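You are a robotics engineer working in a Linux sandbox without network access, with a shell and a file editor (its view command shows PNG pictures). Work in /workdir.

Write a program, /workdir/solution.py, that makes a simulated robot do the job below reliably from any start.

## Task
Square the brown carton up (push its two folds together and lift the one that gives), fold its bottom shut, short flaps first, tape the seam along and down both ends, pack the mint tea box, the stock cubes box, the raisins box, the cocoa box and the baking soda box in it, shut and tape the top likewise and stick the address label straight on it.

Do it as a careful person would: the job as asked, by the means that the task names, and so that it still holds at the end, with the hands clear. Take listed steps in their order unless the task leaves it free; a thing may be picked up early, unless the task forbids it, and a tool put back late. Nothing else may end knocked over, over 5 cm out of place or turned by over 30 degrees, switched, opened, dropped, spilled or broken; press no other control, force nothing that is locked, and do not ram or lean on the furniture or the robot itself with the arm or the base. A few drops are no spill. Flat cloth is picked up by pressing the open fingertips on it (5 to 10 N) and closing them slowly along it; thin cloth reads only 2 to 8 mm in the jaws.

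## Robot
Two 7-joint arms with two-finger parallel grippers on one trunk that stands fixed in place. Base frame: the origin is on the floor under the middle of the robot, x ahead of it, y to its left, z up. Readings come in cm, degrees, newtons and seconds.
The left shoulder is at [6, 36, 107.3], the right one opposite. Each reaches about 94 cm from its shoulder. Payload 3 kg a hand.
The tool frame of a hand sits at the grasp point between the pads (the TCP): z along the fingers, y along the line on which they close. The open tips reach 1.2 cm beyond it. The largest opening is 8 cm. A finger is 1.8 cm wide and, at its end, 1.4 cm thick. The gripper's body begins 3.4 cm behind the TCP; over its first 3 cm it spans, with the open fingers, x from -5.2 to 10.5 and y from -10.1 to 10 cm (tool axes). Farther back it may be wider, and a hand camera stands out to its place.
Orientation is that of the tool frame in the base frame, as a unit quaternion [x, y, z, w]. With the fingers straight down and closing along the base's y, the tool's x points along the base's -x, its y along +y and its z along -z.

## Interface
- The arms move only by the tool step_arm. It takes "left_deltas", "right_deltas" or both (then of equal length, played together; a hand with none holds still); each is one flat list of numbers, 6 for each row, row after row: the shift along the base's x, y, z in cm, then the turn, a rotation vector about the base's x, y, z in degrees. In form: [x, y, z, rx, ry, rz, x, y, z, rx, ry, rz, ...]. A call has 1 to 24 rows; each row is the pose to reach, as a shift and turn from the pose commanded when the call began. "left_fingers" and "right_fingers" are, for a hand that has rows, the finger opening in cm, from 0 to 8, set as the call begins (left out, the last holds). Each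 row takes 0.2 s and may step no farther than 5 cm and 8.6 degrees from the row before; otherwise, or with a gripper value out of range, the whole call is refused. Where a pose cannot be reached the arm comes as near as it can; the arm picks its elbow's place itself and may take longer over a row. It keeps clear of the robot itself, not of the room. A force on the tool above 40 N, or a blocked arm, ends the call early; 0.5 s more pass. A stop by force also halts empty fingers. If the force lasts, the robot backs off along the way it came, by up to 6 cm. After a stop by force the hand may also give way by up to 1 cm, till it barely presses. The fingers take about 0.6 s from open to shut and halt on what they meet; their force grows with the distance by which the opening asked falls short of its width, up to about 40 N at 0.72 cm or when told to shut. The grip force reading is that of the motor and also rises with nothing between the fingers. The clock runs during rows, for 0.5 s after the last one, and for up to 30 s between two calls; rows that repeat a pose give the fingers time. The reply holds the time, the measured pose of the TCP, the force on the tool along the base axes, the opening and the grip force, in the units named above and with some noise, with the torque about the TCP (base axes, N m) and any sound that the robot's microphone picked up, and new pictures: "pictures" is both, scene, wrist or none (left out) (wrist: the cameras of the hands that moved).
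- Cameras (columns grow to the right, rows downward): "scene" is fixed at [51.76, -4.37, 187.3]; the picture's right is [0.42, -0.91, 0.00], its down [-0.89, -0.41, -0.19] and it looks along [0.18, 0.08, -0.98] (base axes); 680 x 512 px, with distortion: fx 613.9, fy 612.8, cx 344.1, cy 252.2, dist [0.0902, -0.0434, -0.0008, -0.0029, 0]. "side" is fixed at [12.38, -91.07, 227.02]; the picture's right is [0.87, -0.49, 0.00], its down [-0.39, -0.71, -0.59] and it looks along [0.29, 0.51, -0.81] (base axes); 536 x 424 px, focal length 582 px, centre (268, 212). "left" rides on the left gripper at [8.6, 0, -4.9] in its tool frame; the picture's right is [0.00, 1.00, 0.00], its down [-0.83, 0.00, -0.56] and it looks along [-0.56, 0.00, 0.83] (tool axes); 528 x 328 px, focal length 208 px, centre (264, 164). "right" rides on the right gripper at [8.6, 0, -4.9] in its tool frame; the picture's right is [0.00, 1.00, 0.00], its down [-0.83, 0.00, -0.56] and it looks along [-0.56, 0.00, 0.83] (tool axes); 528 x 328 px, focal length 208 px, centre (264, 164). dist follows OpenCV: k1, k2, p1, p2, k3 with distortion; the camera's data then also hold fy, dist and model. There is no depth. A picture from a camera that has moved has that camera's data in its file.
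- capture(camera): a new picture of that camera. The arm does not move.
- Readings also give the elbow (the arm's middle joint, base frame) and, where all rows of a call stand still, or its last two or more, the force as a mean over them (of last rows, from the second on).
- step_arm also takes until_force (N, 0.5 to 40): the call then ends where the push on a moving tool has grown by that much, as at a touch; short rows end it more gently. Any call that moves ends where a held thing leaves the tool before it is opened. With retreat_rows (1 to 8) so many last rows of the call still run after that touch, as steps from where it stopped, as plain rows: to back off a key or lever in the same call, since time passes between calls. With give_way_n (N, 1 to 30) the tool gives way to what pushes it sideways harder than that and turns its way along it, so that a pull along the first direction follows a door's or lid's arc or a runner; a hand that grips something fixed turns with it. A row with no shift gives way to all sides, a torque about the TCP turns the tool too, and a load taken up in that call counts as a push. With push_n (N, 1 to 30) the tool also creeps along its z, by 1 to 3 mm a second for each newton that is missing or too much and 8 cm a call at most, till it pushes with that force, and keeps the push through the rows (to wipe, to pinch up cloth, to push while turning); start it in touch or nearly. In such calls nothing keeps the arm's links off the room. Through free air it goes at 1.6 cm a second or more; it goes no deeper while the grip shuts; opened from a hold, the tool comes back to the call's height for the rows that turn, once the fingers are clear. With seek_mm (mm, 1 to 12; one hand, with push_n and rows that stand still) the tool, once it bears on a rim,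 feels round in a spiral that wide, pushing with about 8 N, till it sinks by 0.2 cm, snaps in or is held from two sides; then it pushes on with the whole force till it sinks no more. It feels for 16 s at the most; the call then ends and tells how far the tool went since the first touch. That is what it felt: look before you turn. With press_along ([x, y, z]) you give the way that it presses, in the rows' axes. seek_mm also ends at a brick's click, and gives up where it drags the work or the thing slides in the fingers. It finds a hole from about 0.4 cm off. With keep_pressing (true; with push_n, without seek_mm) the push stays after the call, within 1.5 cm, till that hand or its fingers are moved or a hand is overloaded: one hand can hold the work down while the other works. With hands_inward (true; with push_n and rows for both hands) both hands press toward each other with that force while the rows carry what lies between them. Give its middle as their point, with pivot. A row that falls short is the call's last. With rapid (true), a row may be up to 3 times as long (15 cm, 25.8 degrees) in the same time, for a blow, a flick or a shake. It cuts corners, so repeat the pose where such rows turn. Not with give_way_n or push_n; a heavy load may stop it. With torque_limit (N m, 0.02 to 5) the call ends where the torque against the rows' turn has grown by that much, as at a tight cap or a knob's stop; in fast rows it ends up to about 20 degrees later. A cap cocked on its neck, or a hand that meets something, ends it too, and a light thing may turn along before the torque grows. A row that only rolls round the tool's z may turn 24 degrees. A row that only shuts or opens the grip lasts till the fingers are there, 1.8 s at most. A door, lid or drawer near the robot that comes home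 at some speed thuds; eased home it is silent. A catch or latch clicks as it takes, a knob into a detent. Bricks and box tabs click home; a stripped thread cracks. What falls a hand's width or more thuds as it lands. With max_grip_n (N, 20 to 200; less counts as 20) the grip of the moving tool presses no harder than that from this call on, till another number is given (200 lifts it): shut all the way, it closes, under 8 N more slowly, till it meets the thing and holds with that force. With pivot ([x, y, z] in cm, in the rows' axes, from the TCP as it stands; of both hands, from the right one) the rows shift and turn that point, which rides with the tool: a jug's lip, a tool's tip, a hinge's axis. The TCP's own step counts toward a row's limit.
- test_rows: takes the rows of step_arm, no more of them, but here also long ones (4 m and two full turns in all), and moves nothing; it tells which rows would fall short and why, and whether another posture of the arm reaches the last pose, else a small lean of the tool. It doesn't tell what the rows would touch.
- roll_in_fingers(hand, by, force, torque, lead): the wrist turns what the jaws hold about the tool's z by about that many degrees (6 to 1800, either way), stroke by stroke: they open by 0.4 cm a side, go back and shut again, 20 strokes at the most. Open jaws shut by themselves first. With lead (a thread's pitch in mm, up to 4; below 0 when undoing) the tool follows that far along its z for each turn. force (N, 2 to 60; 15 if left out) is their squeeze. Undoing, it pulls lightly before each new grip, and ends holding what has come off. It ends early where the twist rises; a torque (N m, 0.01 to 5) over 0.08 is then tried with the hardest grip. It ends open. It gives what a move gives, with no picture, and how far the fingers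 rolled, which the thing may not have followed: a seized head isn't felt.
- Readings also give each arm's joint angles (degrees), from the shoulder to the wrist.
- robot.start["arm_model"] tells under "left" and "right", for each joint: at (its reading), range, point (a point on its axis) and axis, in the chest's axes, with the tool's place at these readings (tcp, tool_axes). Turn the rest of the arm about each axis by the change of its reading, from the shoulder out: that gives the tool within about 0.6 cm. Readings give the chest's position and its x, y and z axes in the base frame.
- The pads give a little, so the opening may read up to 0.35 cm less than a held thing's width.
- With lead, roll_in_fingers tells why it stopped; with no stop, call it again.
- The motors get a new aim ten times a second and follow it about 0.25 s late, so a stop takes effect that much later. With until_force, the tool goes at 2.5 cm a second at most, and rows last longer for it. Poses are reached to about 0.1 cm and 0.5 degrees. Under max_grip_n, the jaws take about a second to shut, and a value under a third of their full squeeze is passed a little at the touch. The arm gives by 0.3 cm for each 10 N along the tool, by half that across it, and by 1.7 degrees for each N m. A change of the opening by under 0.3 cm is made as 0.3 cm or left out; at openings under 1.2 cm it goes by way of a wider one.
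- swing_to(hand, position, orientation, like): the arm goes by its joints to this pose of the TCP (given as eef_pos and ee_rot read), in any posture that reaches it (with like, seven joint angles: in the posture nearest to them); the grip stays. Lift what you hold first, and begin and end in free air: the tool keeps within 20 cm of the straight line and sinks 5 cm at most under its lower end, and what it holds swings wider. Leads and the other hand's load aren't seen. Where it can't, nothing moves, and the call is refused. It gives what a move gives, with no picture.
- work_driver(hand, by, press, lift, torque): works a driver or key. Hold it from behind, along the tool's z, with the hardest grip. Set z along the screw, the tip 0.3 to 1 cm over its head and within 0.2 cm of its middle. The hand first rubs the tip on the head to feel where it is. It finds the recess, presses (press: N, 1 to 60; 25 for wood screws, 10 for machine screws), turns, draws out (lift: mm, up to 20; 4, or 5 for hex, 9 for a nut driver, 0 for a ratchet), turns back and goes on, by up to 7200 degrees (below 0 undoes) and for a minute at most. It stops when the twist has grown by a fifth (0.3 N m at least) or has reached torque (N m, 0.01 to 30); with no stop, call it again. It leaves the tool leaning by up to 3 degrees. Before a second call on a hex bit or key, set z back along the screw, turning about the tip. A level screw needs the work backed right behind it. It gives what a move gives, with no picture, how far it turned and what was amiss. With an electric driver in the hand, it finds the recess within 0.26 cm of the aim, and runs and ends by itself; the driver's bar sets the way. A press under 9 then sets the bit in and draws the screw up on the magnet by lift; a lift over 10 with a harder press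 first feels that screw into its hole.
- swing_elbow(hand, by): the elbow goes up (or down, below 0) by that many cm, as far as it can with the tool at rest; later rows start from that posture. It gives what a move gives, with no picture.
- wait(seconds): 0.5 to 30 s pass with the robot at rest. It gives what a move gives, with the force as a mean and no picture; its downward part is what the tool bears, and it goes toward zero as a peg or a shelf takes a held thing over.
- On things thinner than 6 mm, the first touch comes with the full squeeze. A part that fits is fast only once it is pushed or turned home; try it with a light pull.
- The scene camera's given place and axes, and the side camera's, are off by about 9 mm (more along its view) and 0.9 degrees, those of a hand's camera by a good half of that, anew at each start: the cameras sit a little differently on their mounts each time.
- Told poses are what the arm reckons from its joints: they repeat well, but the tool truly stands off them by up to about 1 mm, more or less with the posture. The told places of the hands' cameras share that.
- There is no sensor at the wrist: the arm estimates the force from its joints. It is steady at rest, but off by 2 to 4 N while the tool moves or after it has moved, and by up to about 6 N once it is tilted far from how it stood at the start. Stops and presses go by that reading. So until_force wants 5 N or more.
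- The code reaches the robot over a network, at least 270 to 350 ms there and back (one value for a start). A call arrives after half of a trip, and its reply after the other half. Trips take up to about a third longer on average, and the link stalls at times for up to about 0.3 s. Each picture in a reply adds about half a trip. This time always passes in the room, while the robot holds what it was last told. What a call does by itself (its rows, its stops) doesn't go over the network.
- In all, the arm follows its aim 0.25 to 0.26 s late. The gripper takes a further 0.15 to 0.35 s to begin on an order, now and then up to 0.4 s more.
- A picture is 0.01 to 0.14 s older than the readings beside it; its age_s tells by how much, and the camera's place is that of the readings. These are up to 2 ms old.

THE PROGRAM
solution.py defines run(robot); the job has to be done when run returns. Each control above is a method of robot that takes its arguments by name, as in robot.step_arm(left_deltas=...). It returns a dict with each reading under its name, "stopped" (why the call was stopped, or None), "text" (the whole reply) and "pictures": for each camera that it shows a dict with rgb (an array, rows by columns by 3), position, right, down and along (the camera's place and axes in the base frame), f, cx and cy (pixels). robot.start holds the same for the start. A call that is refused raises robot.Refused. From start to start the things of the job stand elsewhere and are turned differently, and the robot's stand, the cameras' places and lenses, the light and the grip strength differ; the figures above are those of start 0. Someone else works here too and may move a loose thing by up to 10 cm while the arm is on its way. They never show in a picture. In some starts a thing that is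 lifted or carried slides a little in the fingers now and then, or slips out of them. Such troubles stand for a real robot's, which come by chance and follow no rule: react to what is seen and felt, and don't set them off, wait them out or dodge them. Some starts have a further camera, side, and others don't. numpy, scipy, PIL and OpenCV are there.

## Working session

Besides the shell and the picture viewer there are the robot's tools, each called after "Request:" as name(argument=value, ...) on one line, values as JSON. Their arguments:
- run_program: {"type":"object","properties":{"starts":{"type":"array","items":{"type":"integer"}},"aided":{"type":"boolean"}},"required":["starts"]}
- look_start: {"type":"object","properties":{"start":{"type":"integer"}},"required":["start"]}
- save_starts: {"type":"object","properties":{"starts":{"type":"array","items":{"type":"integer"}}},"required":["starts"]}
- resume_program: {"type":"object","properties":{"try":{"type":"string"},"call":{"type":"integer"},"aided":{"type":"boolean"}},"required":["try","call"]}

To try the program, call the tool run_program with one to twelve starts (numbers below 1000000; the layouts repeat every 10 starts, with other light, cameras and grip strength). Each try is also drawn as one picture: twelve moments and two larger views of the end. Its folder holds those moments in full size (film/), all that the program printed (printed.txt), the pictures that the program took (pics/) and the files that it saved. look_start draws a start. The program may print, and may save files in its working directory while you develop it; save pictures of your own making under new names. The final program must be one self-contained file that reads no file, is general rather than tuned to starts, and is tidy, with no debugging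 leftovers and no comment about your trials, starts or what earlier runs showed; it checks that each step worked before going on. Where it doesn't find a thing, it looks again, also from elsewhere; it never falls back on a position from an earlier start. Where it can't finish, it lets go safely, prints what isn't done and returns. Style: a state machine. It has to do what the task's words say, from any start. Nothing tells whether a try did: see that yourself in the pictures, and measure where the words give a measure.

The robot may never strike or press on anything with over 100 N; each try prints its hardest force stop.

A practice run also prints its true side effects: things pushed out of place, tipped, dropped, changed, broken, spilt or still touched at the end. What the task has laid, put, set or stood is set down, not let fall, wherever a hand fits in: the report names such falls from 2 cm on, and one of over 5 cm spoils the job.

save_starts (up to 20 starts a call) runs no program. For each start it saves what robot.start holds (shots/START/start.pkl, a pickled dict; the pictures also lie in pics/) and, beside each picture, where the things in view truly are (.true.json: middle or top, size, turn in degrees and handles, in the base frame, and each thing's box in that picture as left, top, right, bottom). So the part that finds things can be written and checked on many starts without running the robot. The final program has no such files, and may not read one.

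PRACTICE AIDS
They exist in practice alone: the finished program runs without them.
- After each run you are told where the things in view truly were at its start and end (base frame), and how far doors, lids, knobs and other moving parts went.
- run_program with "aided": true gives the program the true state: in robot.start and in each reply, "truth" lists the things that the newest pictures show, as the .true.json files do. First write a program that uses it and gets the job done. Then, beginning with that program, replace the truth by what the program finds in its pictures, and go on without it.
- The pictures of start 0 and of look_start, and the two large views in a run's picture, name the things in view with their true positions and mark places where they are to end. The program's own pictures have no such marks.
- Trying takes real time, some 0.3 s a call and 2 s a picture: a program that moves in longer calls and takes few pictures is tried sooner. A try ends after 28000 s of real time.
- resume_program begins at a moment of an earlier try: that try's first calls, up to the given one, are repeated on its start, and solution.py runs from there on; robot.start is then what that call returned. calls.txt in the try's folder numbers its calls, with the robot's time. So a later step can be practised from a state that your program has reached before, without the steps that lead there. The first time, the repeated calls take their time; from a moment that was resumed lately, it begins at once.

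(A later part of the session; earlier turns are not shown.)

```bash
cd /workdir; wc -l src/*; cat src/a_head.py src/b_shapes.py src/c_arms.py
```

```text
   99 src/a_head.py
  138 src/b_shapes.py
  221 src/c_arms.py
  254 src/d_vision.py
  635 src/e_job.py
 1347 total
"""Makes up a carton, packs it, tapes it and labels it with a two-armed robot.

Lengths are in cm, angles in degrees and forces in N; poses are 4 x 4 matrices in the base frame.
The file holds, in this order: geometry, the shapes of the things, the arms, vision, and the job as a state machine.
"""
import collections
import itertools
import re

import cv2
import numpy as np
from scipy.optimize import nnls
from scipy.spatial.transform import Rotation

# ---------------------------------------------------------------------------------------------------------- geometry

X, Y, Z = np.eye(3)


def unit(v):
    return np.asarray(v, float) / np.linalg.norm(v)


def turn(axis, degrees):
    return cv2.Rodrigues(unit(axis) * np.radians(degrees))[0]


def rotvec(R):
    return np.degrees(Rotation.from_matrix(R).as_rotvec())


def axes(z, x):
    """The rotation with this z axis and with its x axis as near to x as can be."""
    z = unit(z)
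    x = unit(x - np.dot(x, z) * z)
    return np.column_stack([x, np.cross(z, x), z])


def pose(p=(0, 0, 0), R=np.eye(3)):
    T = np.eye(4)
    T[:3, :3], T[:3, 3] = R, p
    return T


def level(x, y, yaw, z):
    return pose((x, y, z), turn(Z, yaw))


def yaw_of(T):
    return np.degrees(np.arctan2(T[1, 0], T[0, 0]))


def apply(T, points):
    return np.asarray(points, float) @ T[:3, :3].T + T[:3, 3]


def shifted(T, by):
    return pose(T[:3, 3] + by, T[:3, :3])


def gap(A, B):
    """The distance and the angle between two poses."""
    return np.linalg.norm(B[:3, 3] - A[:3, 3]), np.linalg.norm(rotvec(B[:3, :3] @ A[:3, :3].T))


def blend(A, B, share):
    swing = cv2.Rodrigues(np.radians(share * rotvec(B[:3, :3] @ A[:3, :3].T)))[0]
    return pose(A[:3, 3] + share * (B[:3, 3] - A[:3, 3]), swing @ A[:3, :3])


def sin(degrees):
    return np.sin(np.radians(degrees))


def cos(degrees):
    return np.cos(np.radians(degrees))


def wrap(angle, period=360):
    return (angle + period / 2) % period - period / 2


def block(xs, ys, zs):
    return np.array(list(itertools.product(xs, ys, zs)), float)


def distance(a, b):
    """The distance between two convex solids, each given by its corners; 0 where they overlap."""
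    middle, weight = a.mean(axis=0), 300.0
    sums = weight * np.repeat(np.eye(2), [len(a), len(b)], axis=1)
    return nnls(np.vstack([np.vstack([a - middle, middle - b]).T, sums]), [0, 0, 0, weight, weight], maxiter=2000)[1]


def clearance(solids, others):
    return min((distance(a, b) for a in solids for b in others), default=np.inf)


DOWN = axes(-Z, -X)

# ------------------------------------------------------------------------------------------------------------ shapes
# A shape is a list of convex parts, each given by its corners and its tint.

TABLE = 74.0
LONG, WIDE, HIGH, FLAP, CARD = 22.0, 15.0, 10.1, 7.6, 0.35
LONG_HINGE, SHORT_HINGE = HIGH / 2, HIGH / 2 - 0.3
TOP = LONG_HINGE + CARD / 2
BOTTOM_UP, UPRIGHT = TABLE + LONG_HINGE + FLAP, TABLE + TOP
BOXES = {"mint tea": (7.0, 5.5, 4.0), "stock cubes": (7.2, 4.8, 2.6), "raisins": (6.8, 4.6, 3.2),
         "cocoa": (7.0, 5.0, 4.0), "baking soda": (6.6, 4.6, 3.0)}
HUES = {"mint tea": 134, "stock cubes": 49, "raisins": -77, "cocoa": 17, "baking soda": -138,
        "card": 35, "roll": 28, "handle": 139}
GUN_HEIGHT, ROLL, ROLL_RADIUS = 76.9, np.array([13.0, 2.6, 0]), 5.45
ROLLER, ROLLER_RADIUS = np.array([23.5, -3.3, 0]), 1.25
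LABEL_HEIGHT, LABEL_LONG, LABEL_WIDE = 81.5, 11.4, 7.6
LYING = axes(-X, -Y)
TIP, FINGER = 1.25, 1.45


class Thing:
    """Something on the table. Its numbers begin with x, y and yaw; turns are the yaws to try when it is searched for."""
    turns = range(-45, 46, 5)

    def __init__(self, name, numbers, height):
        self.name, self.numbers, self.height = name, np.array(numbers, float), height
        self.spread = np.array([2.0, 2.0, 8.0])

    def pose(self, numbers=None):
        return level(*(self.numbers if numbers is None else numbers)[:3], self.height)

    def shape(self, numbers=None):
        numbers = self.numbers if numbers is None else numbers
        return placed(self.pose(numbers), self.parts(numbers))

    def solids(self, numbers=None):
        return solids_of(self.shape(numbers))


class Carton(Thing):
    """x runs along the seam and z through the tube. After the yaw come the angle at a corner and those of the four
    flaps at the z end: long, short, long, short from -y on. Without a height it lies on a long wall."""

    def __init__(self, numbers, height=None):
        super().__init__("carton", numbers, height)
        self.spread = np.array([3.0, 3.0, 5.0, 0.1, 0.1, 0.1, 0.1, 0.1])

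    def pose(self, numbers=None):
        x, y, yaw, corner = (self.numbers if numbers is None else numbers)[:4]
        if self.height:
            return level(x, y, yaw, self.height)
        return pose((x, y, TABLE + CARD + WIDE / 2 * sin(corner)), turn(Z, yaw) @ LYING)

    def parts(self, numbers):
        side = WIDE * np.array([cos(numbers[3]), sin(numbers[3]), 0])
        corners = np.array([0 * X, LONG * X, LONG * X + side, side]) - (LONG * X + side) / 2
        parts = []
        for k, (length, hinge) in enumerate(2 * [(LONG, LONG_HINGE), (WIDE, SHORT_HINGE)]):
            along = unit(corners[(k + 1) % 4] - corners[k])
            inward = np.cross(Z, along)
            middle = corners[k] + along * length / 2 - inward * CARD / 2
            parts.append(middle + centred(length, CARD, 2 * hinge) @ [along, inward, Z])
            for up, angle in ((Z, numbers[4 + k]), (-Z, 90 if self.height == UPRIGHT else 0)):
                frame = [along, inward * cos(angle) - up * sin(angle), up * cos(angle) + inward * sin(angle)]
                parts.append(middle + up * hinge + (centred(length - 0.6, CARD, FLAP) + Z * FLAP / 2) @ frame)
        return [(part, "card") for part in parts]


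class Box(Thing):
    turns = range(0, 180, 12)

    def __init__(self, name, numbers):
        self.size = np.array(BOXES[name])
        super().__init__(name, numbers, TABLE + self.size[2] / 2)

    def parts(self, _):
        return [(centred(*self.size), self.name)]


class Gun(Thing):
    """The tape gun round the middle of its handle, x toward the roller."""

    def __init__(self, numbers):
        super().__init__("tape gun", numbers, GUN_HEIGHT)

    def parts(self, _=None):
        rim = [ROLL + ROLL_RADIUS * np.array([cos(a), sin(a), 0]) + z * Z for a in range(0, 360, 12) for z in (-2.4, 2.4)]
        return [(np.array(rim), "roll"), (block((-5.9, 6.9), (-0.9, 0.9), (-1.6, 1.5)), "handle")]

    def solids(self, numbers=None):
        head = block((17, 24.8), (-4.6, 2), (-2.9, 2.9))
        return super().solids(numbers) + [apply(self.pose(numbers), head)]


class Label(Thing):
    """The label on its feeder, x along it and away from the end that stands out."""

    def __init__(self, numbers, height=LABEL_HEIGHT):
        super().__init__("label", numbers, height)

    def parts(self, _=None):
        return [(block((-LABEL_LONG / 2, LABEL_LONG / 2), (-LABEL_WIDE / 2, LABEL_WIDE / 2), (0,)), "white")]

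    def solids(self, numbers=None):
        return [apply(self.pose(numbers), block((-3.3, 8.5), (-6, 6), (-7.5, 0)))]


def placed(T, shape):
    return [(apply(T, corners), tint) for corners, tint in shape]


def centred(*size):
    return block(*[(-side / 2, side / 2) for side in size])


def hand_solids(opening):
    """The fingers, the body, the block on its back, the camera and the wrist, in the tool frame."""
    fingers = [np.vstack([block((-0.95, 0.95), (s * opening / 2, s * (opening / 2 + FINGER)), (TIP,)),
                          block((-1.1, 1.1), (s * opening / 2, s * (opening / 2 + 2.7)), (-3.4,))]) for s in (-1, 1)]
    body = np.vstack([block((-2.0, 2.0), (-10.2, 10.2), (-3.4,)), block((-3.0, 3.0), (-10.2, 10.2), (-11.0,))])
    return fingers + [body, block((-5.2, -2.6), (-1.7, 1.7), (-4.5, -8.3)),
                      block((7.9, 10.7), (-1.5, 1.5), (-4.8, -8.2)), block((-5, 5), (-5, 5), (-12, -26))]


def solids_of(shape):
    return [corners for corners, _ in shape]


def hand_at(opening, *poses):
    """The room that a hand takes up at a pose, or on a straight way through several."""
    return [np.vstack([apply(T, solid) for T in poses]) for solid in hand_solids(opening)]


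def tip_on(R, point, normal, opening=0.0, finger=0):
    """The pose at which the fingertips, or the one on this side of the tool's y, touch a plane at a point."""
    facing = np.clip(5 * R.T @ normal, -1, 1)
    middle, half = (finger * (opening + FINGER) / 2, FINGER / 2) if finger else (0, opening / 2 + FINGER)
    return pose(point - R @ [-0.95 * facing[0], middle - half * facing[1], TIP], R)


# -------------------------------------------------------------------------------------------------------------- arms

HANDS = ("left", "right")
SIDES = {"left": 1, "right": -1}
CAMERA = pose([8.6, 0, -4.9], axes([-0.5636, 0, 0.826], Y))
POSTURES = [[0, 15, 0, 110, 0, 35, roll] for roll in (-45, 60, -150)]


class Trouble(Exception):
    """A step did not work out."""


def expect(condition, complaint):
    if not condition:
        raise Trouble(complaint)


def view_pose(target, azimuth, elevation, away):
    """The hand's pose from which its camera looks at the target."""
    out = turn(Z, azimuth) @ turn(Y, -elevation) @ X
    return pose(target + away * out, axes(-out, np.cross(out, Z))) @ np.linalg.inv(CAMERA)


class Kinematics:
    """One arm's forward and inverse kinematics, from the robot's own description."""

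    def __init__(self, model, chest):
        self.zero = np.radians(model["at"])
        self.low, self.high = (np.radians(model["range"]) + np.radians([3, -3])).T
        self.rolls = np.array(model["range"][6]) + (8, -8)
        self.low[[3, 6]], self.high[[1, 6]] = (np.radians(36), -np.inf), (np.radians(88), np.inf)
        self.points = apply(chest, model["point"])
        self.axes = np.array([unit(chest[:3, :3] @ axis) for axis in model["axis"]])
        self.tool = chest @ pose(model["tcp"], axes(model["tool_axes"][2], np.array(model["tool_axes"][0])))

    def chain(self, q):
        R, p = np.eye(3), np.zeros(3)
        points, directions = np.empty((7, 3)), np.empty((7, 3))
        for k in range(7):
            points[k], directions[k] = R @ self.points[k] + p, R @ self.axes[k]
            R = R @ cv2.Rodrigues(self.axes[k] * (q[k] - self.zero[k]))[0]
            p = points[k] - R @ self.points[k]
        return pose(p, R) @ self.tool, points, directions

    def solve(self, T, seed):
        """Joint angles near the seed that reach T, or None."""
        q = np.radians(seed)
        for _ in range(40):
            q = np.clip(q, self.low, self.high)
            now, points, directions = self.chain(q)
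            error = np.r_[(T[:3, 3] - now[:3, 3]) / 30, cv2.Rodrigues(T[:3, :3] @ now[:3, :3].T)[0][:, 0]]
            if np.linalg.norm(error) < 2e-3:
                return np.degrees(q) if self.rolls[0] < np.degrees(q[6]) < self.rolls[1] else None
            J = np.vstack([np.cross(directions, now[:3, 3] - points).T / 30, directions.T])
            for _ in range(2):
                step = J.T @ np.linalg.solve(J @ J.T + 1e-3 * np.eye(6), error)
                J[:, ((q <= self.low) & (step < 0)) | ((q >= self.high) & (step > 0))] = 0
            q = q + step * min(1, 0.4 / max(np.abs(step).max(), 1e-9))
        return None

    def follow(self, way, q):
        """The joint angles after a way through these poses, or None."""
        for T in way:
            before, q = q, self.solve(T, q)
            if q is None or np.abs(q - before).max() > 70:
                return None
        return q

    def posture(self, T):
        return next((q for q in (self.solve(T, seed) for seed in POSTURES) if q is not None), None)


class Arms:
    """Moves both arms by absolute poses and keeps their last readings."""

    def __init__(self, robot):
        self.robot, self.reply = robot, robot.start
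        chest = pose(self.reply["chest position"], np.array(self.reply["chest axes"]).T)
        self.kinematics = {hand: Kinematics(self.reply["arm_model"][hand], chest) for hand in HANDS}
        self.aim = {hand: self.at(hand) for hand in HANDS}
        self.load = {hand: [] for hand in HANDS}
        self.sounds = []

    def read(self, hand, what):
        return np.array(self.reply[f"{hand}_{what}"], float)

    def at(self, hand):
        return pose(self.read(hand, "eef_pos"), Rotation.from_quat(self.read(hand, "ee_rot")).as_matrix())

    def reaches(self, hand, *poses):
        return all(self.kinematics[hand].posture(T) is not None for T in poses)

    def first_reached(self, hand, poses):
        """The first of the poses that the hand reaches with room to spare."""
        T = next((T for T in poses if self.reaches(hand, T, shifted(T, HOVER * Z + X))), None)
        expect(T is not None, f"the {hand} arm does not reach that far")
        return T

    def solids(self, forearms):
        solids = []
        for hand in HANDS:
            solids += hand_at(float(self.read(hand, "opening")), self.at(hand))
            if forearms:
                joint = block((-7, 7), (-7, 7), (-5, 5))
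                solids.append(np.vstack([joint + self.read(hand, "elbow"), joint + apply(self.at(hand), -22 * Z)]))
        return solids

    def call(self, control, **arguments):
        """Runs a control and returns why it ended early, if it did."""
        try:
            self.reply = getattr(self.robot, control)(**arguments)
        except self.robot.Refused as refusal:
            return f"refused: {refusal}"
        self.sounds += re.findall(r"\w+", " ".join(re.findall(r"heard:(.*)", self.reply["text"])))
        return self.reply["stopped"] or ("out of reach" if "out of reach" in self.reply["text"] else None)

    def wait(self, seconds):
        self.call("wait", seconds=seconds)

    def lift_elbow(self, hand):
        self.call("swing_elbow", hand=hand, by=25)

    def rows(self, ways, step, degrees):
        """The hands' ways cut into short steps, each hand reaching its n-th pose when the other does."""
        ways = {hand: [self.aim[hand], *np.reshape(way, (-1, 4, 4))] for hand, way in ways.items()}
        rows = []
        for k in range(max(map(len, ways.values())) - 1):
            legs = {hand: (way[min(k, len(way) - 1)], way[min(k + 1, len(way) - 1)]) for hand, way in ways.items()}
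            count = int(np.ceil(max(np.max(np.divide(gap(*leg), (step, degrees))) for leg in legs.values()) - 1e-3))
            rows += [{hand: blend(*leg, (n + 1) / count) for hand, leg in legs.items()} for n in range(count)]
        return rows or [{hand: way[-1] for hand, way in ways.items()}]

    def apart(self, ways):
        """Whether the hands and their loads keep clear of each other on these ways."""
        return all(clearance(*(self.room(hand, row.get(hand, self.aim[hand])) for hand in HANDS)) > 1
                   for row in self.rows(ways, step=5, degrees=15))

    def room(self, hand, T):
        return [apply(T, solid) for solid in hand_solids(float(self.read(hand, "opening"))) + self.load[hand]]

    def attempt(self, ways, step=4.5, degrees=8.0, hold=0, opening=None, **options):
        """Takes the hands through their poses and holds the last; returns why that ended early, if it did."""
        rows = self.rows(ways, step, degrees)
        rows += rows[-1:] * hold
        for first in range(0, len(rows), 24):
            part = rows[first:first + 24]
            for hand, aim in ((hand, self.aim[hand]) for hand in ways):
                options[f"{hand}_deltas"] = [float(number) for row in part for number in (
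                    *(row[hand][:3, 3] - aim[:3, 3]), *rotvec(row[hand][:3, :3] @ aim[:3, :3].T))]
                if opening is not None:
                    options[f"{hand}_fingers"] = float(opening[hand] if isinstance(opening, dict) else opening)
            stop = self.call("step_arm", **options)
            self.aim.update({hand: self.at(hand) for hand in ways} if stop else part[-1])
            if stop:
                return stop
        return None

    def move(self, ways, **options):
        stop = self.attempt(ways, **options)
        expect(not stop, f"a move ended early: {stop}")

    def shift(self, hands, by, **options):
        self.move({hand: shifted(self.aim[hand], by) for hand in hands}, **options)

    def grip(self, hand, opening):
        """Sets the fingers and returns the opening at which they end."""
        self.move({hand: self.aim[hand]}, opening=opening, hold=3)
        return float(self.read(hand, "opening"))

    def raised(self, hand, T, floor):
        lowest = np.vstack(self.room(hand, T))[:, 2].min()
        return shifted(T, Z * max(floor - lowest, 0))

    def route(self, hand, goal, floor, like):
        """A way to the goal that stays above the floor's height and that the arm can follow, or None."""
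        start = self.aim[hand]
        tilt = np.cross(start[:3, 2], goal[:3, 2]) + 1e-9 * X
        lean = np.degrees(np.arctan2(np.linalg.norm(tilt), start[:3, 2] @ goal[:3, 2]))
        roll = rotvec((turn(tilt, lean) @ start[:3, :3]).T @ goal[:3, :3])[2]
        for by in (roll, roll - 360 * np.sign(roll)):
            shares = np.linspace(0, 1, 2 + int(max(np.hypot(by, lean) / 23, gap(start, goal)[0] / 13)))
            way = [self.raised(hand, pose(blend(start, goal, s)[:3, 3], turn(tilt, s * lean) @ start[:3, :3] @ turn(Z, s * by)), floor)
                   for s in shares] + [goal]
            end = self.kinematics[hand].follow(way, self.read(hand, "joint angles"))
            if end is not None and (like is None or np.abs(end - like)[4:].max() < 100):
                return way
        return None

    def travel(self, goals, floor, opening=None, like=None, **options):
        """Takes hands up over the floor's height, across and down to their goals: together, or else one at a time."""
        like = {hand: None for hand in goals} | (like or {})
        for hand in HANDS:
            if np.max(np.divide(gap(self.aim[hand], self.at(hand)), (0.5, 3))) > 1:
                self.aim[hand] = self.at(hand)
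        ways = {hand: self.route(hand, goal, floor, like[hand]) for hand, goal in goals.items()}
        if all(ways.values()) and self.apart(ways) and self.follow(ways, opening=opening, **options):
            return
        up = {hand: self.raised(hand, self.aim[hand], floor) for hand in HANDS}
        self.follow({hand: [T, shifted(T, SIDES[hand] * Y * max(32 - SIDES[hand] * T[1, 3], 0))] for hand, T in up.items()}, **options)
        for hand, goal in goals.items():
            way = self.route(hand, goal, floor, like[hand])
            if not (way and self.follow({hand: way}, opening=opening, **options)):
                self.follow({hand: self.raised(hand, self.aim[hand], floor + 5)}, opening=opening, **options)
                self.swing(hand, self.raised(hand, shifted(goal, SIDES[hand] * Y * 8), floor + 5), like[hand])
                self.move({hand: [self.raised(hand, goal, floor), goal]}, **options)

    def follow(self, ways, **options):
        """Whether the hands got through their ways; only the arms' own limits may keep them from it."""
        stop = self.attempt(ways, **options)
        expect(not stop or re.search("reach|near", stop), f"a move ended early: {stop}")
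        return not stop

    def swing(self, hand, goal, like):
        like = self.kinematics[hand].posture(goal) if like is None else like
        expect(like is not None, f"the {hand} arm does not reach that far")
        stop = self.call("swing_to", hand=hand, position=goal[:3, 3].tolist(), like=[float(angle) for angle in like],
                         orientation=Rotation.from_matrix(goal[:3, :3]).as_quat().tolist())
        self.aim[hand] = self.at(hand) if stop else goal
        expect(not stop, f"a swing ended early: {stop}")
```

```bash
cd /workdir; cat src/d_vision.py
```

```text
# ------------------------------------------------------------------------------------------------------------ vision

LENS_SPREADS = {"scene": [0.6, 0.6, 1.2, 0.8, 0.8, 0.8, 0.003], "left": [0.03, 0.4, 0.8, 0.6, 0.6, 0.6, 0.001]}
LENS_SPREADS["right"] = LENS_SPREADS["left"]
LIKELY, SURE = 0.4, 0.65


def balanced(rgb):
    """The picture with its colour cast taken out."""
    pixels = rgb[::4, ::4].reshape(-1, 3).astype(np.float32)
    pixels = pixels[(pixels.min(axis=1) > 35) & (pixels.max(axis=1) < 235)]
    casts, grey = np.log(pixels / pixels[:, 1:2]), np.zeros(3)
    for window in (0.3, 0.2, 0.15, 0.1):
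        near = casts[np.abs(casts - grey).max(axis=1) < window]
        grey = np.median(near, axis=0) if len(near) > 50 else grey
    return rgb / np.exp(grey - grey.mean()).astype(np.float32)


def sample(image, pixels):
    at = np.asarray(pixels, np.float32).reshape(-1, pixels.shape[-2], 2) - 0.5
    values = cv2.remap(image, at[..., 0], at[..., 1], cv2.INTER_LINEAR, borderMode=cv2.BORDER_REPLICATE)
    return values.reshape(*pixels.shape[:-1], *image.shape[2:])


class View:
    """A picture and its camera. lens is that camera's error (shift, turn, zoom), shared by all its views."""

    def __init__(self, picture, lens, robot_solids):
        self.rgb = balanced(np.asarray(picture["rgb"]))
        self.lens, self.robot_solids = lens, robot_solids
        self.told = pose(picture["position"], axes(picture["along"], np.array(picture["right"])))
        self.focal = np.array([picture["f"], picture.get("fy", picture["f"])], float)
        self.centre = np.array([picture["cx"], picture["cy"]], float)
        self.dist = np.array(picture.get("dist", np.zeros(5)), float)
        self.size = np.array(self.rgb.shape[1::-1])
        red, green, blue = np.moveaxis(self.rgb, 2, 0)
        self.light = self.rgb.mean(axis=2)
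        self.chroma = (red - (green + blue) / 2 + 0.866j * (green - blue)) / (self.light + 20)
        self.tints = {}

    def local(self, points, lens=None):
        lens = self.lens if lens is None else lens
        return ((points - self.told[:3, 3]) @ self.told[:3, :3] - lens[:3]) @ cv2.Rodrigues(np.radians(lens[3:6]))[0]

    def project(self, points, lens=None):
        p = self.local(np.asarray(points, float), lens)
        x, y = np.moveaxis(p[..., :2] / np.maximum(p[..., 2:], 0.5), -1, 0)
        k1, k2, p1, p2, k3 = self.dist
        r2 = np.minimum(x * x + y * y, 1.0)
        radial = 1 + r2 * (k1 + r2 * (k2 + r2 * k3))
        bent = [x * radial + 2 * p1 * x * y + p2 * (r2 + 2 * x * x), y * radial + 2 * p2 * x * y + p1 * (r2 + 2 * y * y)]
        return np.stack(bent, axis=-1) * self.focal * (1 + (self.lens if lens is None else lens)[6]) + self.centre

    def paint(self, solids):
        mask = np.zeros(self.rgb.shape[:2], np.float32)
        for corners in solids:
            if self.local(corners)[:, 2].max() > 4:
                hull = cv2.convexHull(np.clip(self.project(corners) - 0.5, -4000, 4000).astype(np.float32))
                cv2.fillConvexPoly(mask, np.round(hull * 16).astype(np.int32), 1.0, shift=4)
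        return mask

    def open_pixels(self):
        """1 where the robot does not stand in the way."""
        mask = 1 - cv2.dilate(self.paint(self.robot_solids), np.ones((13, 13)))
        mask[:3], mask[-3:], mask[:, :3], mask[:, -3:] = 0, 0, 0, 0
        return mask

    def tint(self, name):
        """How much each pixel looks like the named thing, from 0 to about 0.6."""
        if name not in self.tints:
            if name == "white":
                score = np.moveaxis(self.rgb, 2, 0).min(axis=0) / 300
            else:
                turned = self.chroma * np.exp(-1j * np.radians(HUES[name]))
                score = np.clip(turned.real - 1.5 * np.abs(turned.imag), 0, 0.6)
            self.tints[name] = score.astype(np.float32)
        return self.tints[name]

    def outline(self, shape, spacing=5.0):
        """Points on the shape's visible outline: two corners and a share between them, the normal and the part."""
        found, first = [np.zeros((0, 6))], 0
        for index, (corners, _) in enumerate(shape):
            if self.local(corners)[:, 2].min() > 1:
                at = self.project(corners)
                hull = cv2.convexHull(at.astype(np.float32), returnPoints=False)[:, 0]
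                for a, b in zip(hull, np.roll(hull, -1)):
                    edge = at[b] - at[a]
                    count = min(int(np.hypot(*edge) / spacing + 0.6), 80)
                    if count:
                        row = np.array([first + a, first + b, 0, *unit([edge[1], -edge[0]]), index])
                        found.append(row + np.outer((np.arange(count) + 0.5) / count, np.eye(6)[2]))
            first += len(corners)
        found = np.vstack(found)
        if not len(found):
            return found
        at = self.project(along_edges(np.vstack(solids_of(shape)), found))
        covered = sample(self.paint(solids_of(shape)), at[:, None] + found[:, None, 3:5] * [[1.5], [3.0]])
        return found[(covered.max(axis=1) < 0.5) & (sample(self.open_pixels(), at) > 0.5)]

    def edges(self, shape, reach):
        """The outline's points, where the picture has its edge within reach pixels of each, and whether it has one."""
        points = self.outline(shape)
        if not len(points):
            return points, np.zeros((0, 2)), np.zeros(0, bool)
        at, normal = self.project(along_edges(np.vstack(solids_of(shape)), points)), points[:, 3:5]
        steps = np.arange(-reach - 2, reach + 2.1, 0.5)
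        lines = at[:, None] + steps[:, None] * normal[:, None]
        tints = np.array([tint for _, tint in shape])[points[:, 5].astype(int)]
        profile = np.zeros(lines.shape[:2])
        for name in set(tints):
            rows = tints == name
            beside = normal[rows, None, ::-1] * [1.3, -1.3]
            profile[rows] = sum(sample(self.tint(name), lines[rows] + k * beside) for k in (-1, 0, 1)) / 3
        sums = np.cumsum(np.pad(profile, ((0, 0), (1, 0))), axis=1)
        inside, outside = (sums[:, 4:-5] - sums[:, :-9]) / 4, (sums[:, 9:] - sums[:, 5:-4]) / 4
        drop = inside - outside
        best = np.argmax(drop * np.exp(-0.5 * (steps[4:-4] / reach) ** 2), axis=1)
        near = np.clip(best[:, None] + np.arange(-3, 4), 0, drop.shape[1] - 1)
        weights = np.take_along_axis(drop, near, axis=1)
        weights = np.maximum(weights - 0.6 * weights.max(axis=1, keepdims=True), 1e-9)
        offset = (steps[4:-4][near] * weights).sum(axis=1) / weights.sum(axis=1)
        rows = np.arange(len(points))
        clear = (drop[rows, best] > 0.1) & (outside[rows, best] < 0.7 * inside[rows, best])
        return points, at + offset[:, None] * normal, clear


def along_edges(corners, points):
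    a, b = corners[points[:, 0].astype(int)], corners[points[:, 1].astype(int)]
    return a + points[:, 2:3] * (b - a)


def fit(shape, guess, spread, views, lenses=None, reaches=(14, 14, 9, 9, 6, 4, 3, 3)):
    """Moves shape(numbers) onto its edges in the views, and with it the given lenses.

    Returns the numbers and the share of the visible outline that lies on an edge.
    """
    count, spread = len(guess), np.concatenate([spread] + [LENS_SPREADS[camera] for camera in lenses or {}])
    lenses = list((lenses or {}).values())
    expected = np.concatenate([guess, *lenses]).astype(float)
    state = expected.copy()
    slots = [next((count + 7 * k for k, lens in enumerate(lenses) if lens is view.lens), None) for view in views]

    def misses(numbers, seen):
        corners = np.vstack(solids_of(shape(numbers[:count])))
        return np.concatenate([
            ((view.project(along_edges(corners, points[clear]), slot and numbers[slot:slot + 7]) - edge[clear])
             * points[clear, 3:5]).sum(axis=1) for view, slot, (points, edge, clear) in zip(views, slots, seen)])

    for reach in reaches:
        seen = [view.edges(shape(state[:count]), reach) for view in views]
        miss = misses(state, seen)
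        if len(miss) < 12:
            return np.array(guess, float), 0.0
        slopes = np.column_stack([(misses(state + 1e-3 * step, seen) - miss) / 1e-3 for step in np.diag(spread)])
        step = np.zeros(len(state))
        for scale in np.linspace(reach / 2, reach / 5, 4):
            weights = 0.3 / (1 + ((miss + slopes @ step) / scale) ** 2) ** 2
            step = -np.linalg.solve(slopes.T @ (slopes * weights[:, None]) + np.eye(len(state)),
                                    slopes.T @ (weights * miss) + (state - expected) / spread)
        state += step * spread
        for k, lens in enumerate(lenses):
            lens[:] = state[count + 7 * k:count + 7 * k + 7]
    middle = np.vstack(solids_of(shape(state[:count]))).mean(axis=0)
    allowed = np.repeat([max(1.5, 0.25 * view.focal[0] / np.linalg.norm(view.local(middle))) for view in views],
                        [clear.sum() for _, _, clear in seen])
    return state[:count], np.sum(np.abs(miss + slopes @ step) < allowed) / sum(len(points) for points, _, _ in seen)


def search(view, shape, guess, radius, turns, keep=3):
    """The likeliest places for shape(x, y, yaw, ...) within radius of the guess, turned from it by one of turns."""
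    cell, around = 0.5, np.array(guess[:2])
    corners = np.vstack(solids_of(shape(guess)))
    height = corners[:, 2].mean()
    eye = apply(view.told, view.lens[:3])
    half, shifts = int((np.abs(corners[:, :2] - around).max() * 1.5 + 3) / cell), int(radius / cell)
    ticks = np.arange(-half - shifts, half + shifts + 1) * cell
    grid = np.stack(np.broadcast_arrays(around[0] + ticks, around[1] + ticks[:, None], height), axis=-1)
    pixels = view.project(grid)
    seen = sample(view.open_pixels(), pixels) * (view.local(grid)[..., 2] > 1)
    maps = {tint: ((sample(view.tint(tint), pixels) - 0.15) * seen).astype(np.float32) for _, tint in shape(guess)}
    scores = []
    for by in turns:
        masks = {tint: np.zeros((2 * half + 1,) * 2, np.float32) for tint in maps}
        for part, tint in shape([*around, guess[2] + by, *guess[3:]]):
            cast = eye + (part - eye) * (eye[2] - height) / np.maximum(eye[2] - part[:, 2:], 3)
            cv2.fillConvexPoly(masks[tint], cv2.convexHull(np.round((cast[:, :2] - around) / cell + half).astype(np.int32)), 1)
        whole = np.max(list(masks.values()), axis=0)
        rings = {tint: cv2.dilate(mask, np.ones((7, 7))) * (1 - whole) for tint, mask in masks.items()}
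        scores.append(sum(cv2.matchTemplate(maps[tint], masks[tint] / max(masks[tint].sum(), 1) - rings[tint] / max(rings[tint].sum(), 1),
                                            cv2.TM_CCORR) for tint in maps) / len(maps))
    scores, places = np.array(scores), []
    for _ in range(keep):
        k, row, column = np.unravel_index(np.argmax(scores), scores.shape)
        if scores[k, row, column] > 0.08:
            places.append((np.array([*(around + (np.array([column, row]) - shifts) * cell), guess[2] + turns[k], *guess[3:]]),
                           scores[k, row, column]))
        scores[:, max(row - 8, 0):row + 9, max(column - 8, 0):column + 9] = 0
    return places


def centre_on_fingers(views):
    """Sets a hand camera's sideways error by the middle between its open fingers' black pads."""
    view, pads = views[0], apply(np.linalg.inv(CAMERA), [0.5, 0, 0.3])
    column, row = view.project(apply(view.told, pads))
    light = np.max([cv2.GaussianBlur(other.light, (0, 0), 1) for other in views], axis=0)
    darkest, middle = light[int(row) - 25:int(row) + 25].min(axis=0), int(column)
    limit = (darkest.min() + np.median(darkest[middle - 50:middle + 50])) / 2
    inner = [middle + 0.5 + side * (50 + np.argmax(darkest[middle + 50 * side::side] < limit)) for side in (-1, 1)]
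    if 5.5 < (inner[1] - inner[0]) * pads[2] / view.focal[0] < 9:
        view.lens[0] += (column - np.mean(inner)) * view.local(apply(view.told, pads))[2] / view.focal[0]


def locate(thing, views, radius, taken):
    """Finds the thing where it was thought to be or else within radius of there, but not in the room that is taken."""
    numbers, support = fit(thing.shape, thing.numbers, thing.spread, views)
    for view in views:
        if support > SURE:
            break
        for place, _ in search(view, thing.shape, thing.numbers, radius, thing.turns):
            if clearance([np.array([[*place[:2], TABLE + 0.5]])], taken) > 1:
                found = fit(thing.shape, place, thing.spread, views)
                numbers, support = max((numbers, support), found, key=lambda fitted: fitted[1])
    if support > LIKELY:
        thing.numbers = numbers
    return support > LIKELY


def bare_places(carton, views):
    """How many places along the seam and down the ends are seen without tape, which is redder than the card beside it."""
    places = [((x, 0, TOP), Z) for x in range(-10, 11, 2)]
    places += [((end * END, 0, TOP - depth), end * X) for end in (-1, 1) for depth in (1.5, 3.7)]
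    bare = 0
    for point, normal in places:
        across, contrasts = apply(carton.pose(), point + np.outer((-1, 0, 1, -5, -4, 4, 5), Y)), []
        for view in views:
            pixels = view.project(across)
            if unit(view.told[:3, 3] - across[1]) @ carton.pose()[:3, :3] @ normal > 0.3 and sample(view.open_pixels(), pixels).min() > 0.5:
                red, _, blue = np.log(sample(view.rgb, pixels) + 8).T
                contrasts.append(np.median((red - blue)[:3]) - np.median((red - blue)[3:]))
        bare += max(contrasts, default=1) < 0.18
    return bare


def front_edge(view, things):
    """The x of the table's front edge: the line across which the colour changes most."""
    xs = np.arange(42, 64, 0.25)
    pixels = view.project(np.stack(np.broadcast_arrays(xs, np.arange(-50, 40.0)[:, None], TABLE), axis=-1))
    bare = view.open_pixels() * (1 - cv2.dilate(view.paint([solid for thing in things for solid in thing.solids()]), np.ones((7, 7))))
    colours, seen = np.log(sample(view.rgb, pixels) + 10), sample(bare, pixels) > 0.5
    changes, usable = colours[:, 4:] - colours[:, :-4], seen[:, 4:] & seen[:, :-4]
    strength = [np.median(np.linalg.norm(cv2.blur(changes[usable[:, k], k], (1, 5)), axis=1)) if usable[:, k].sum() > 10 else 0
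                for k in range(len(xs) - 4)]
    return xs[2 + int(np.argmax(strength))]
```

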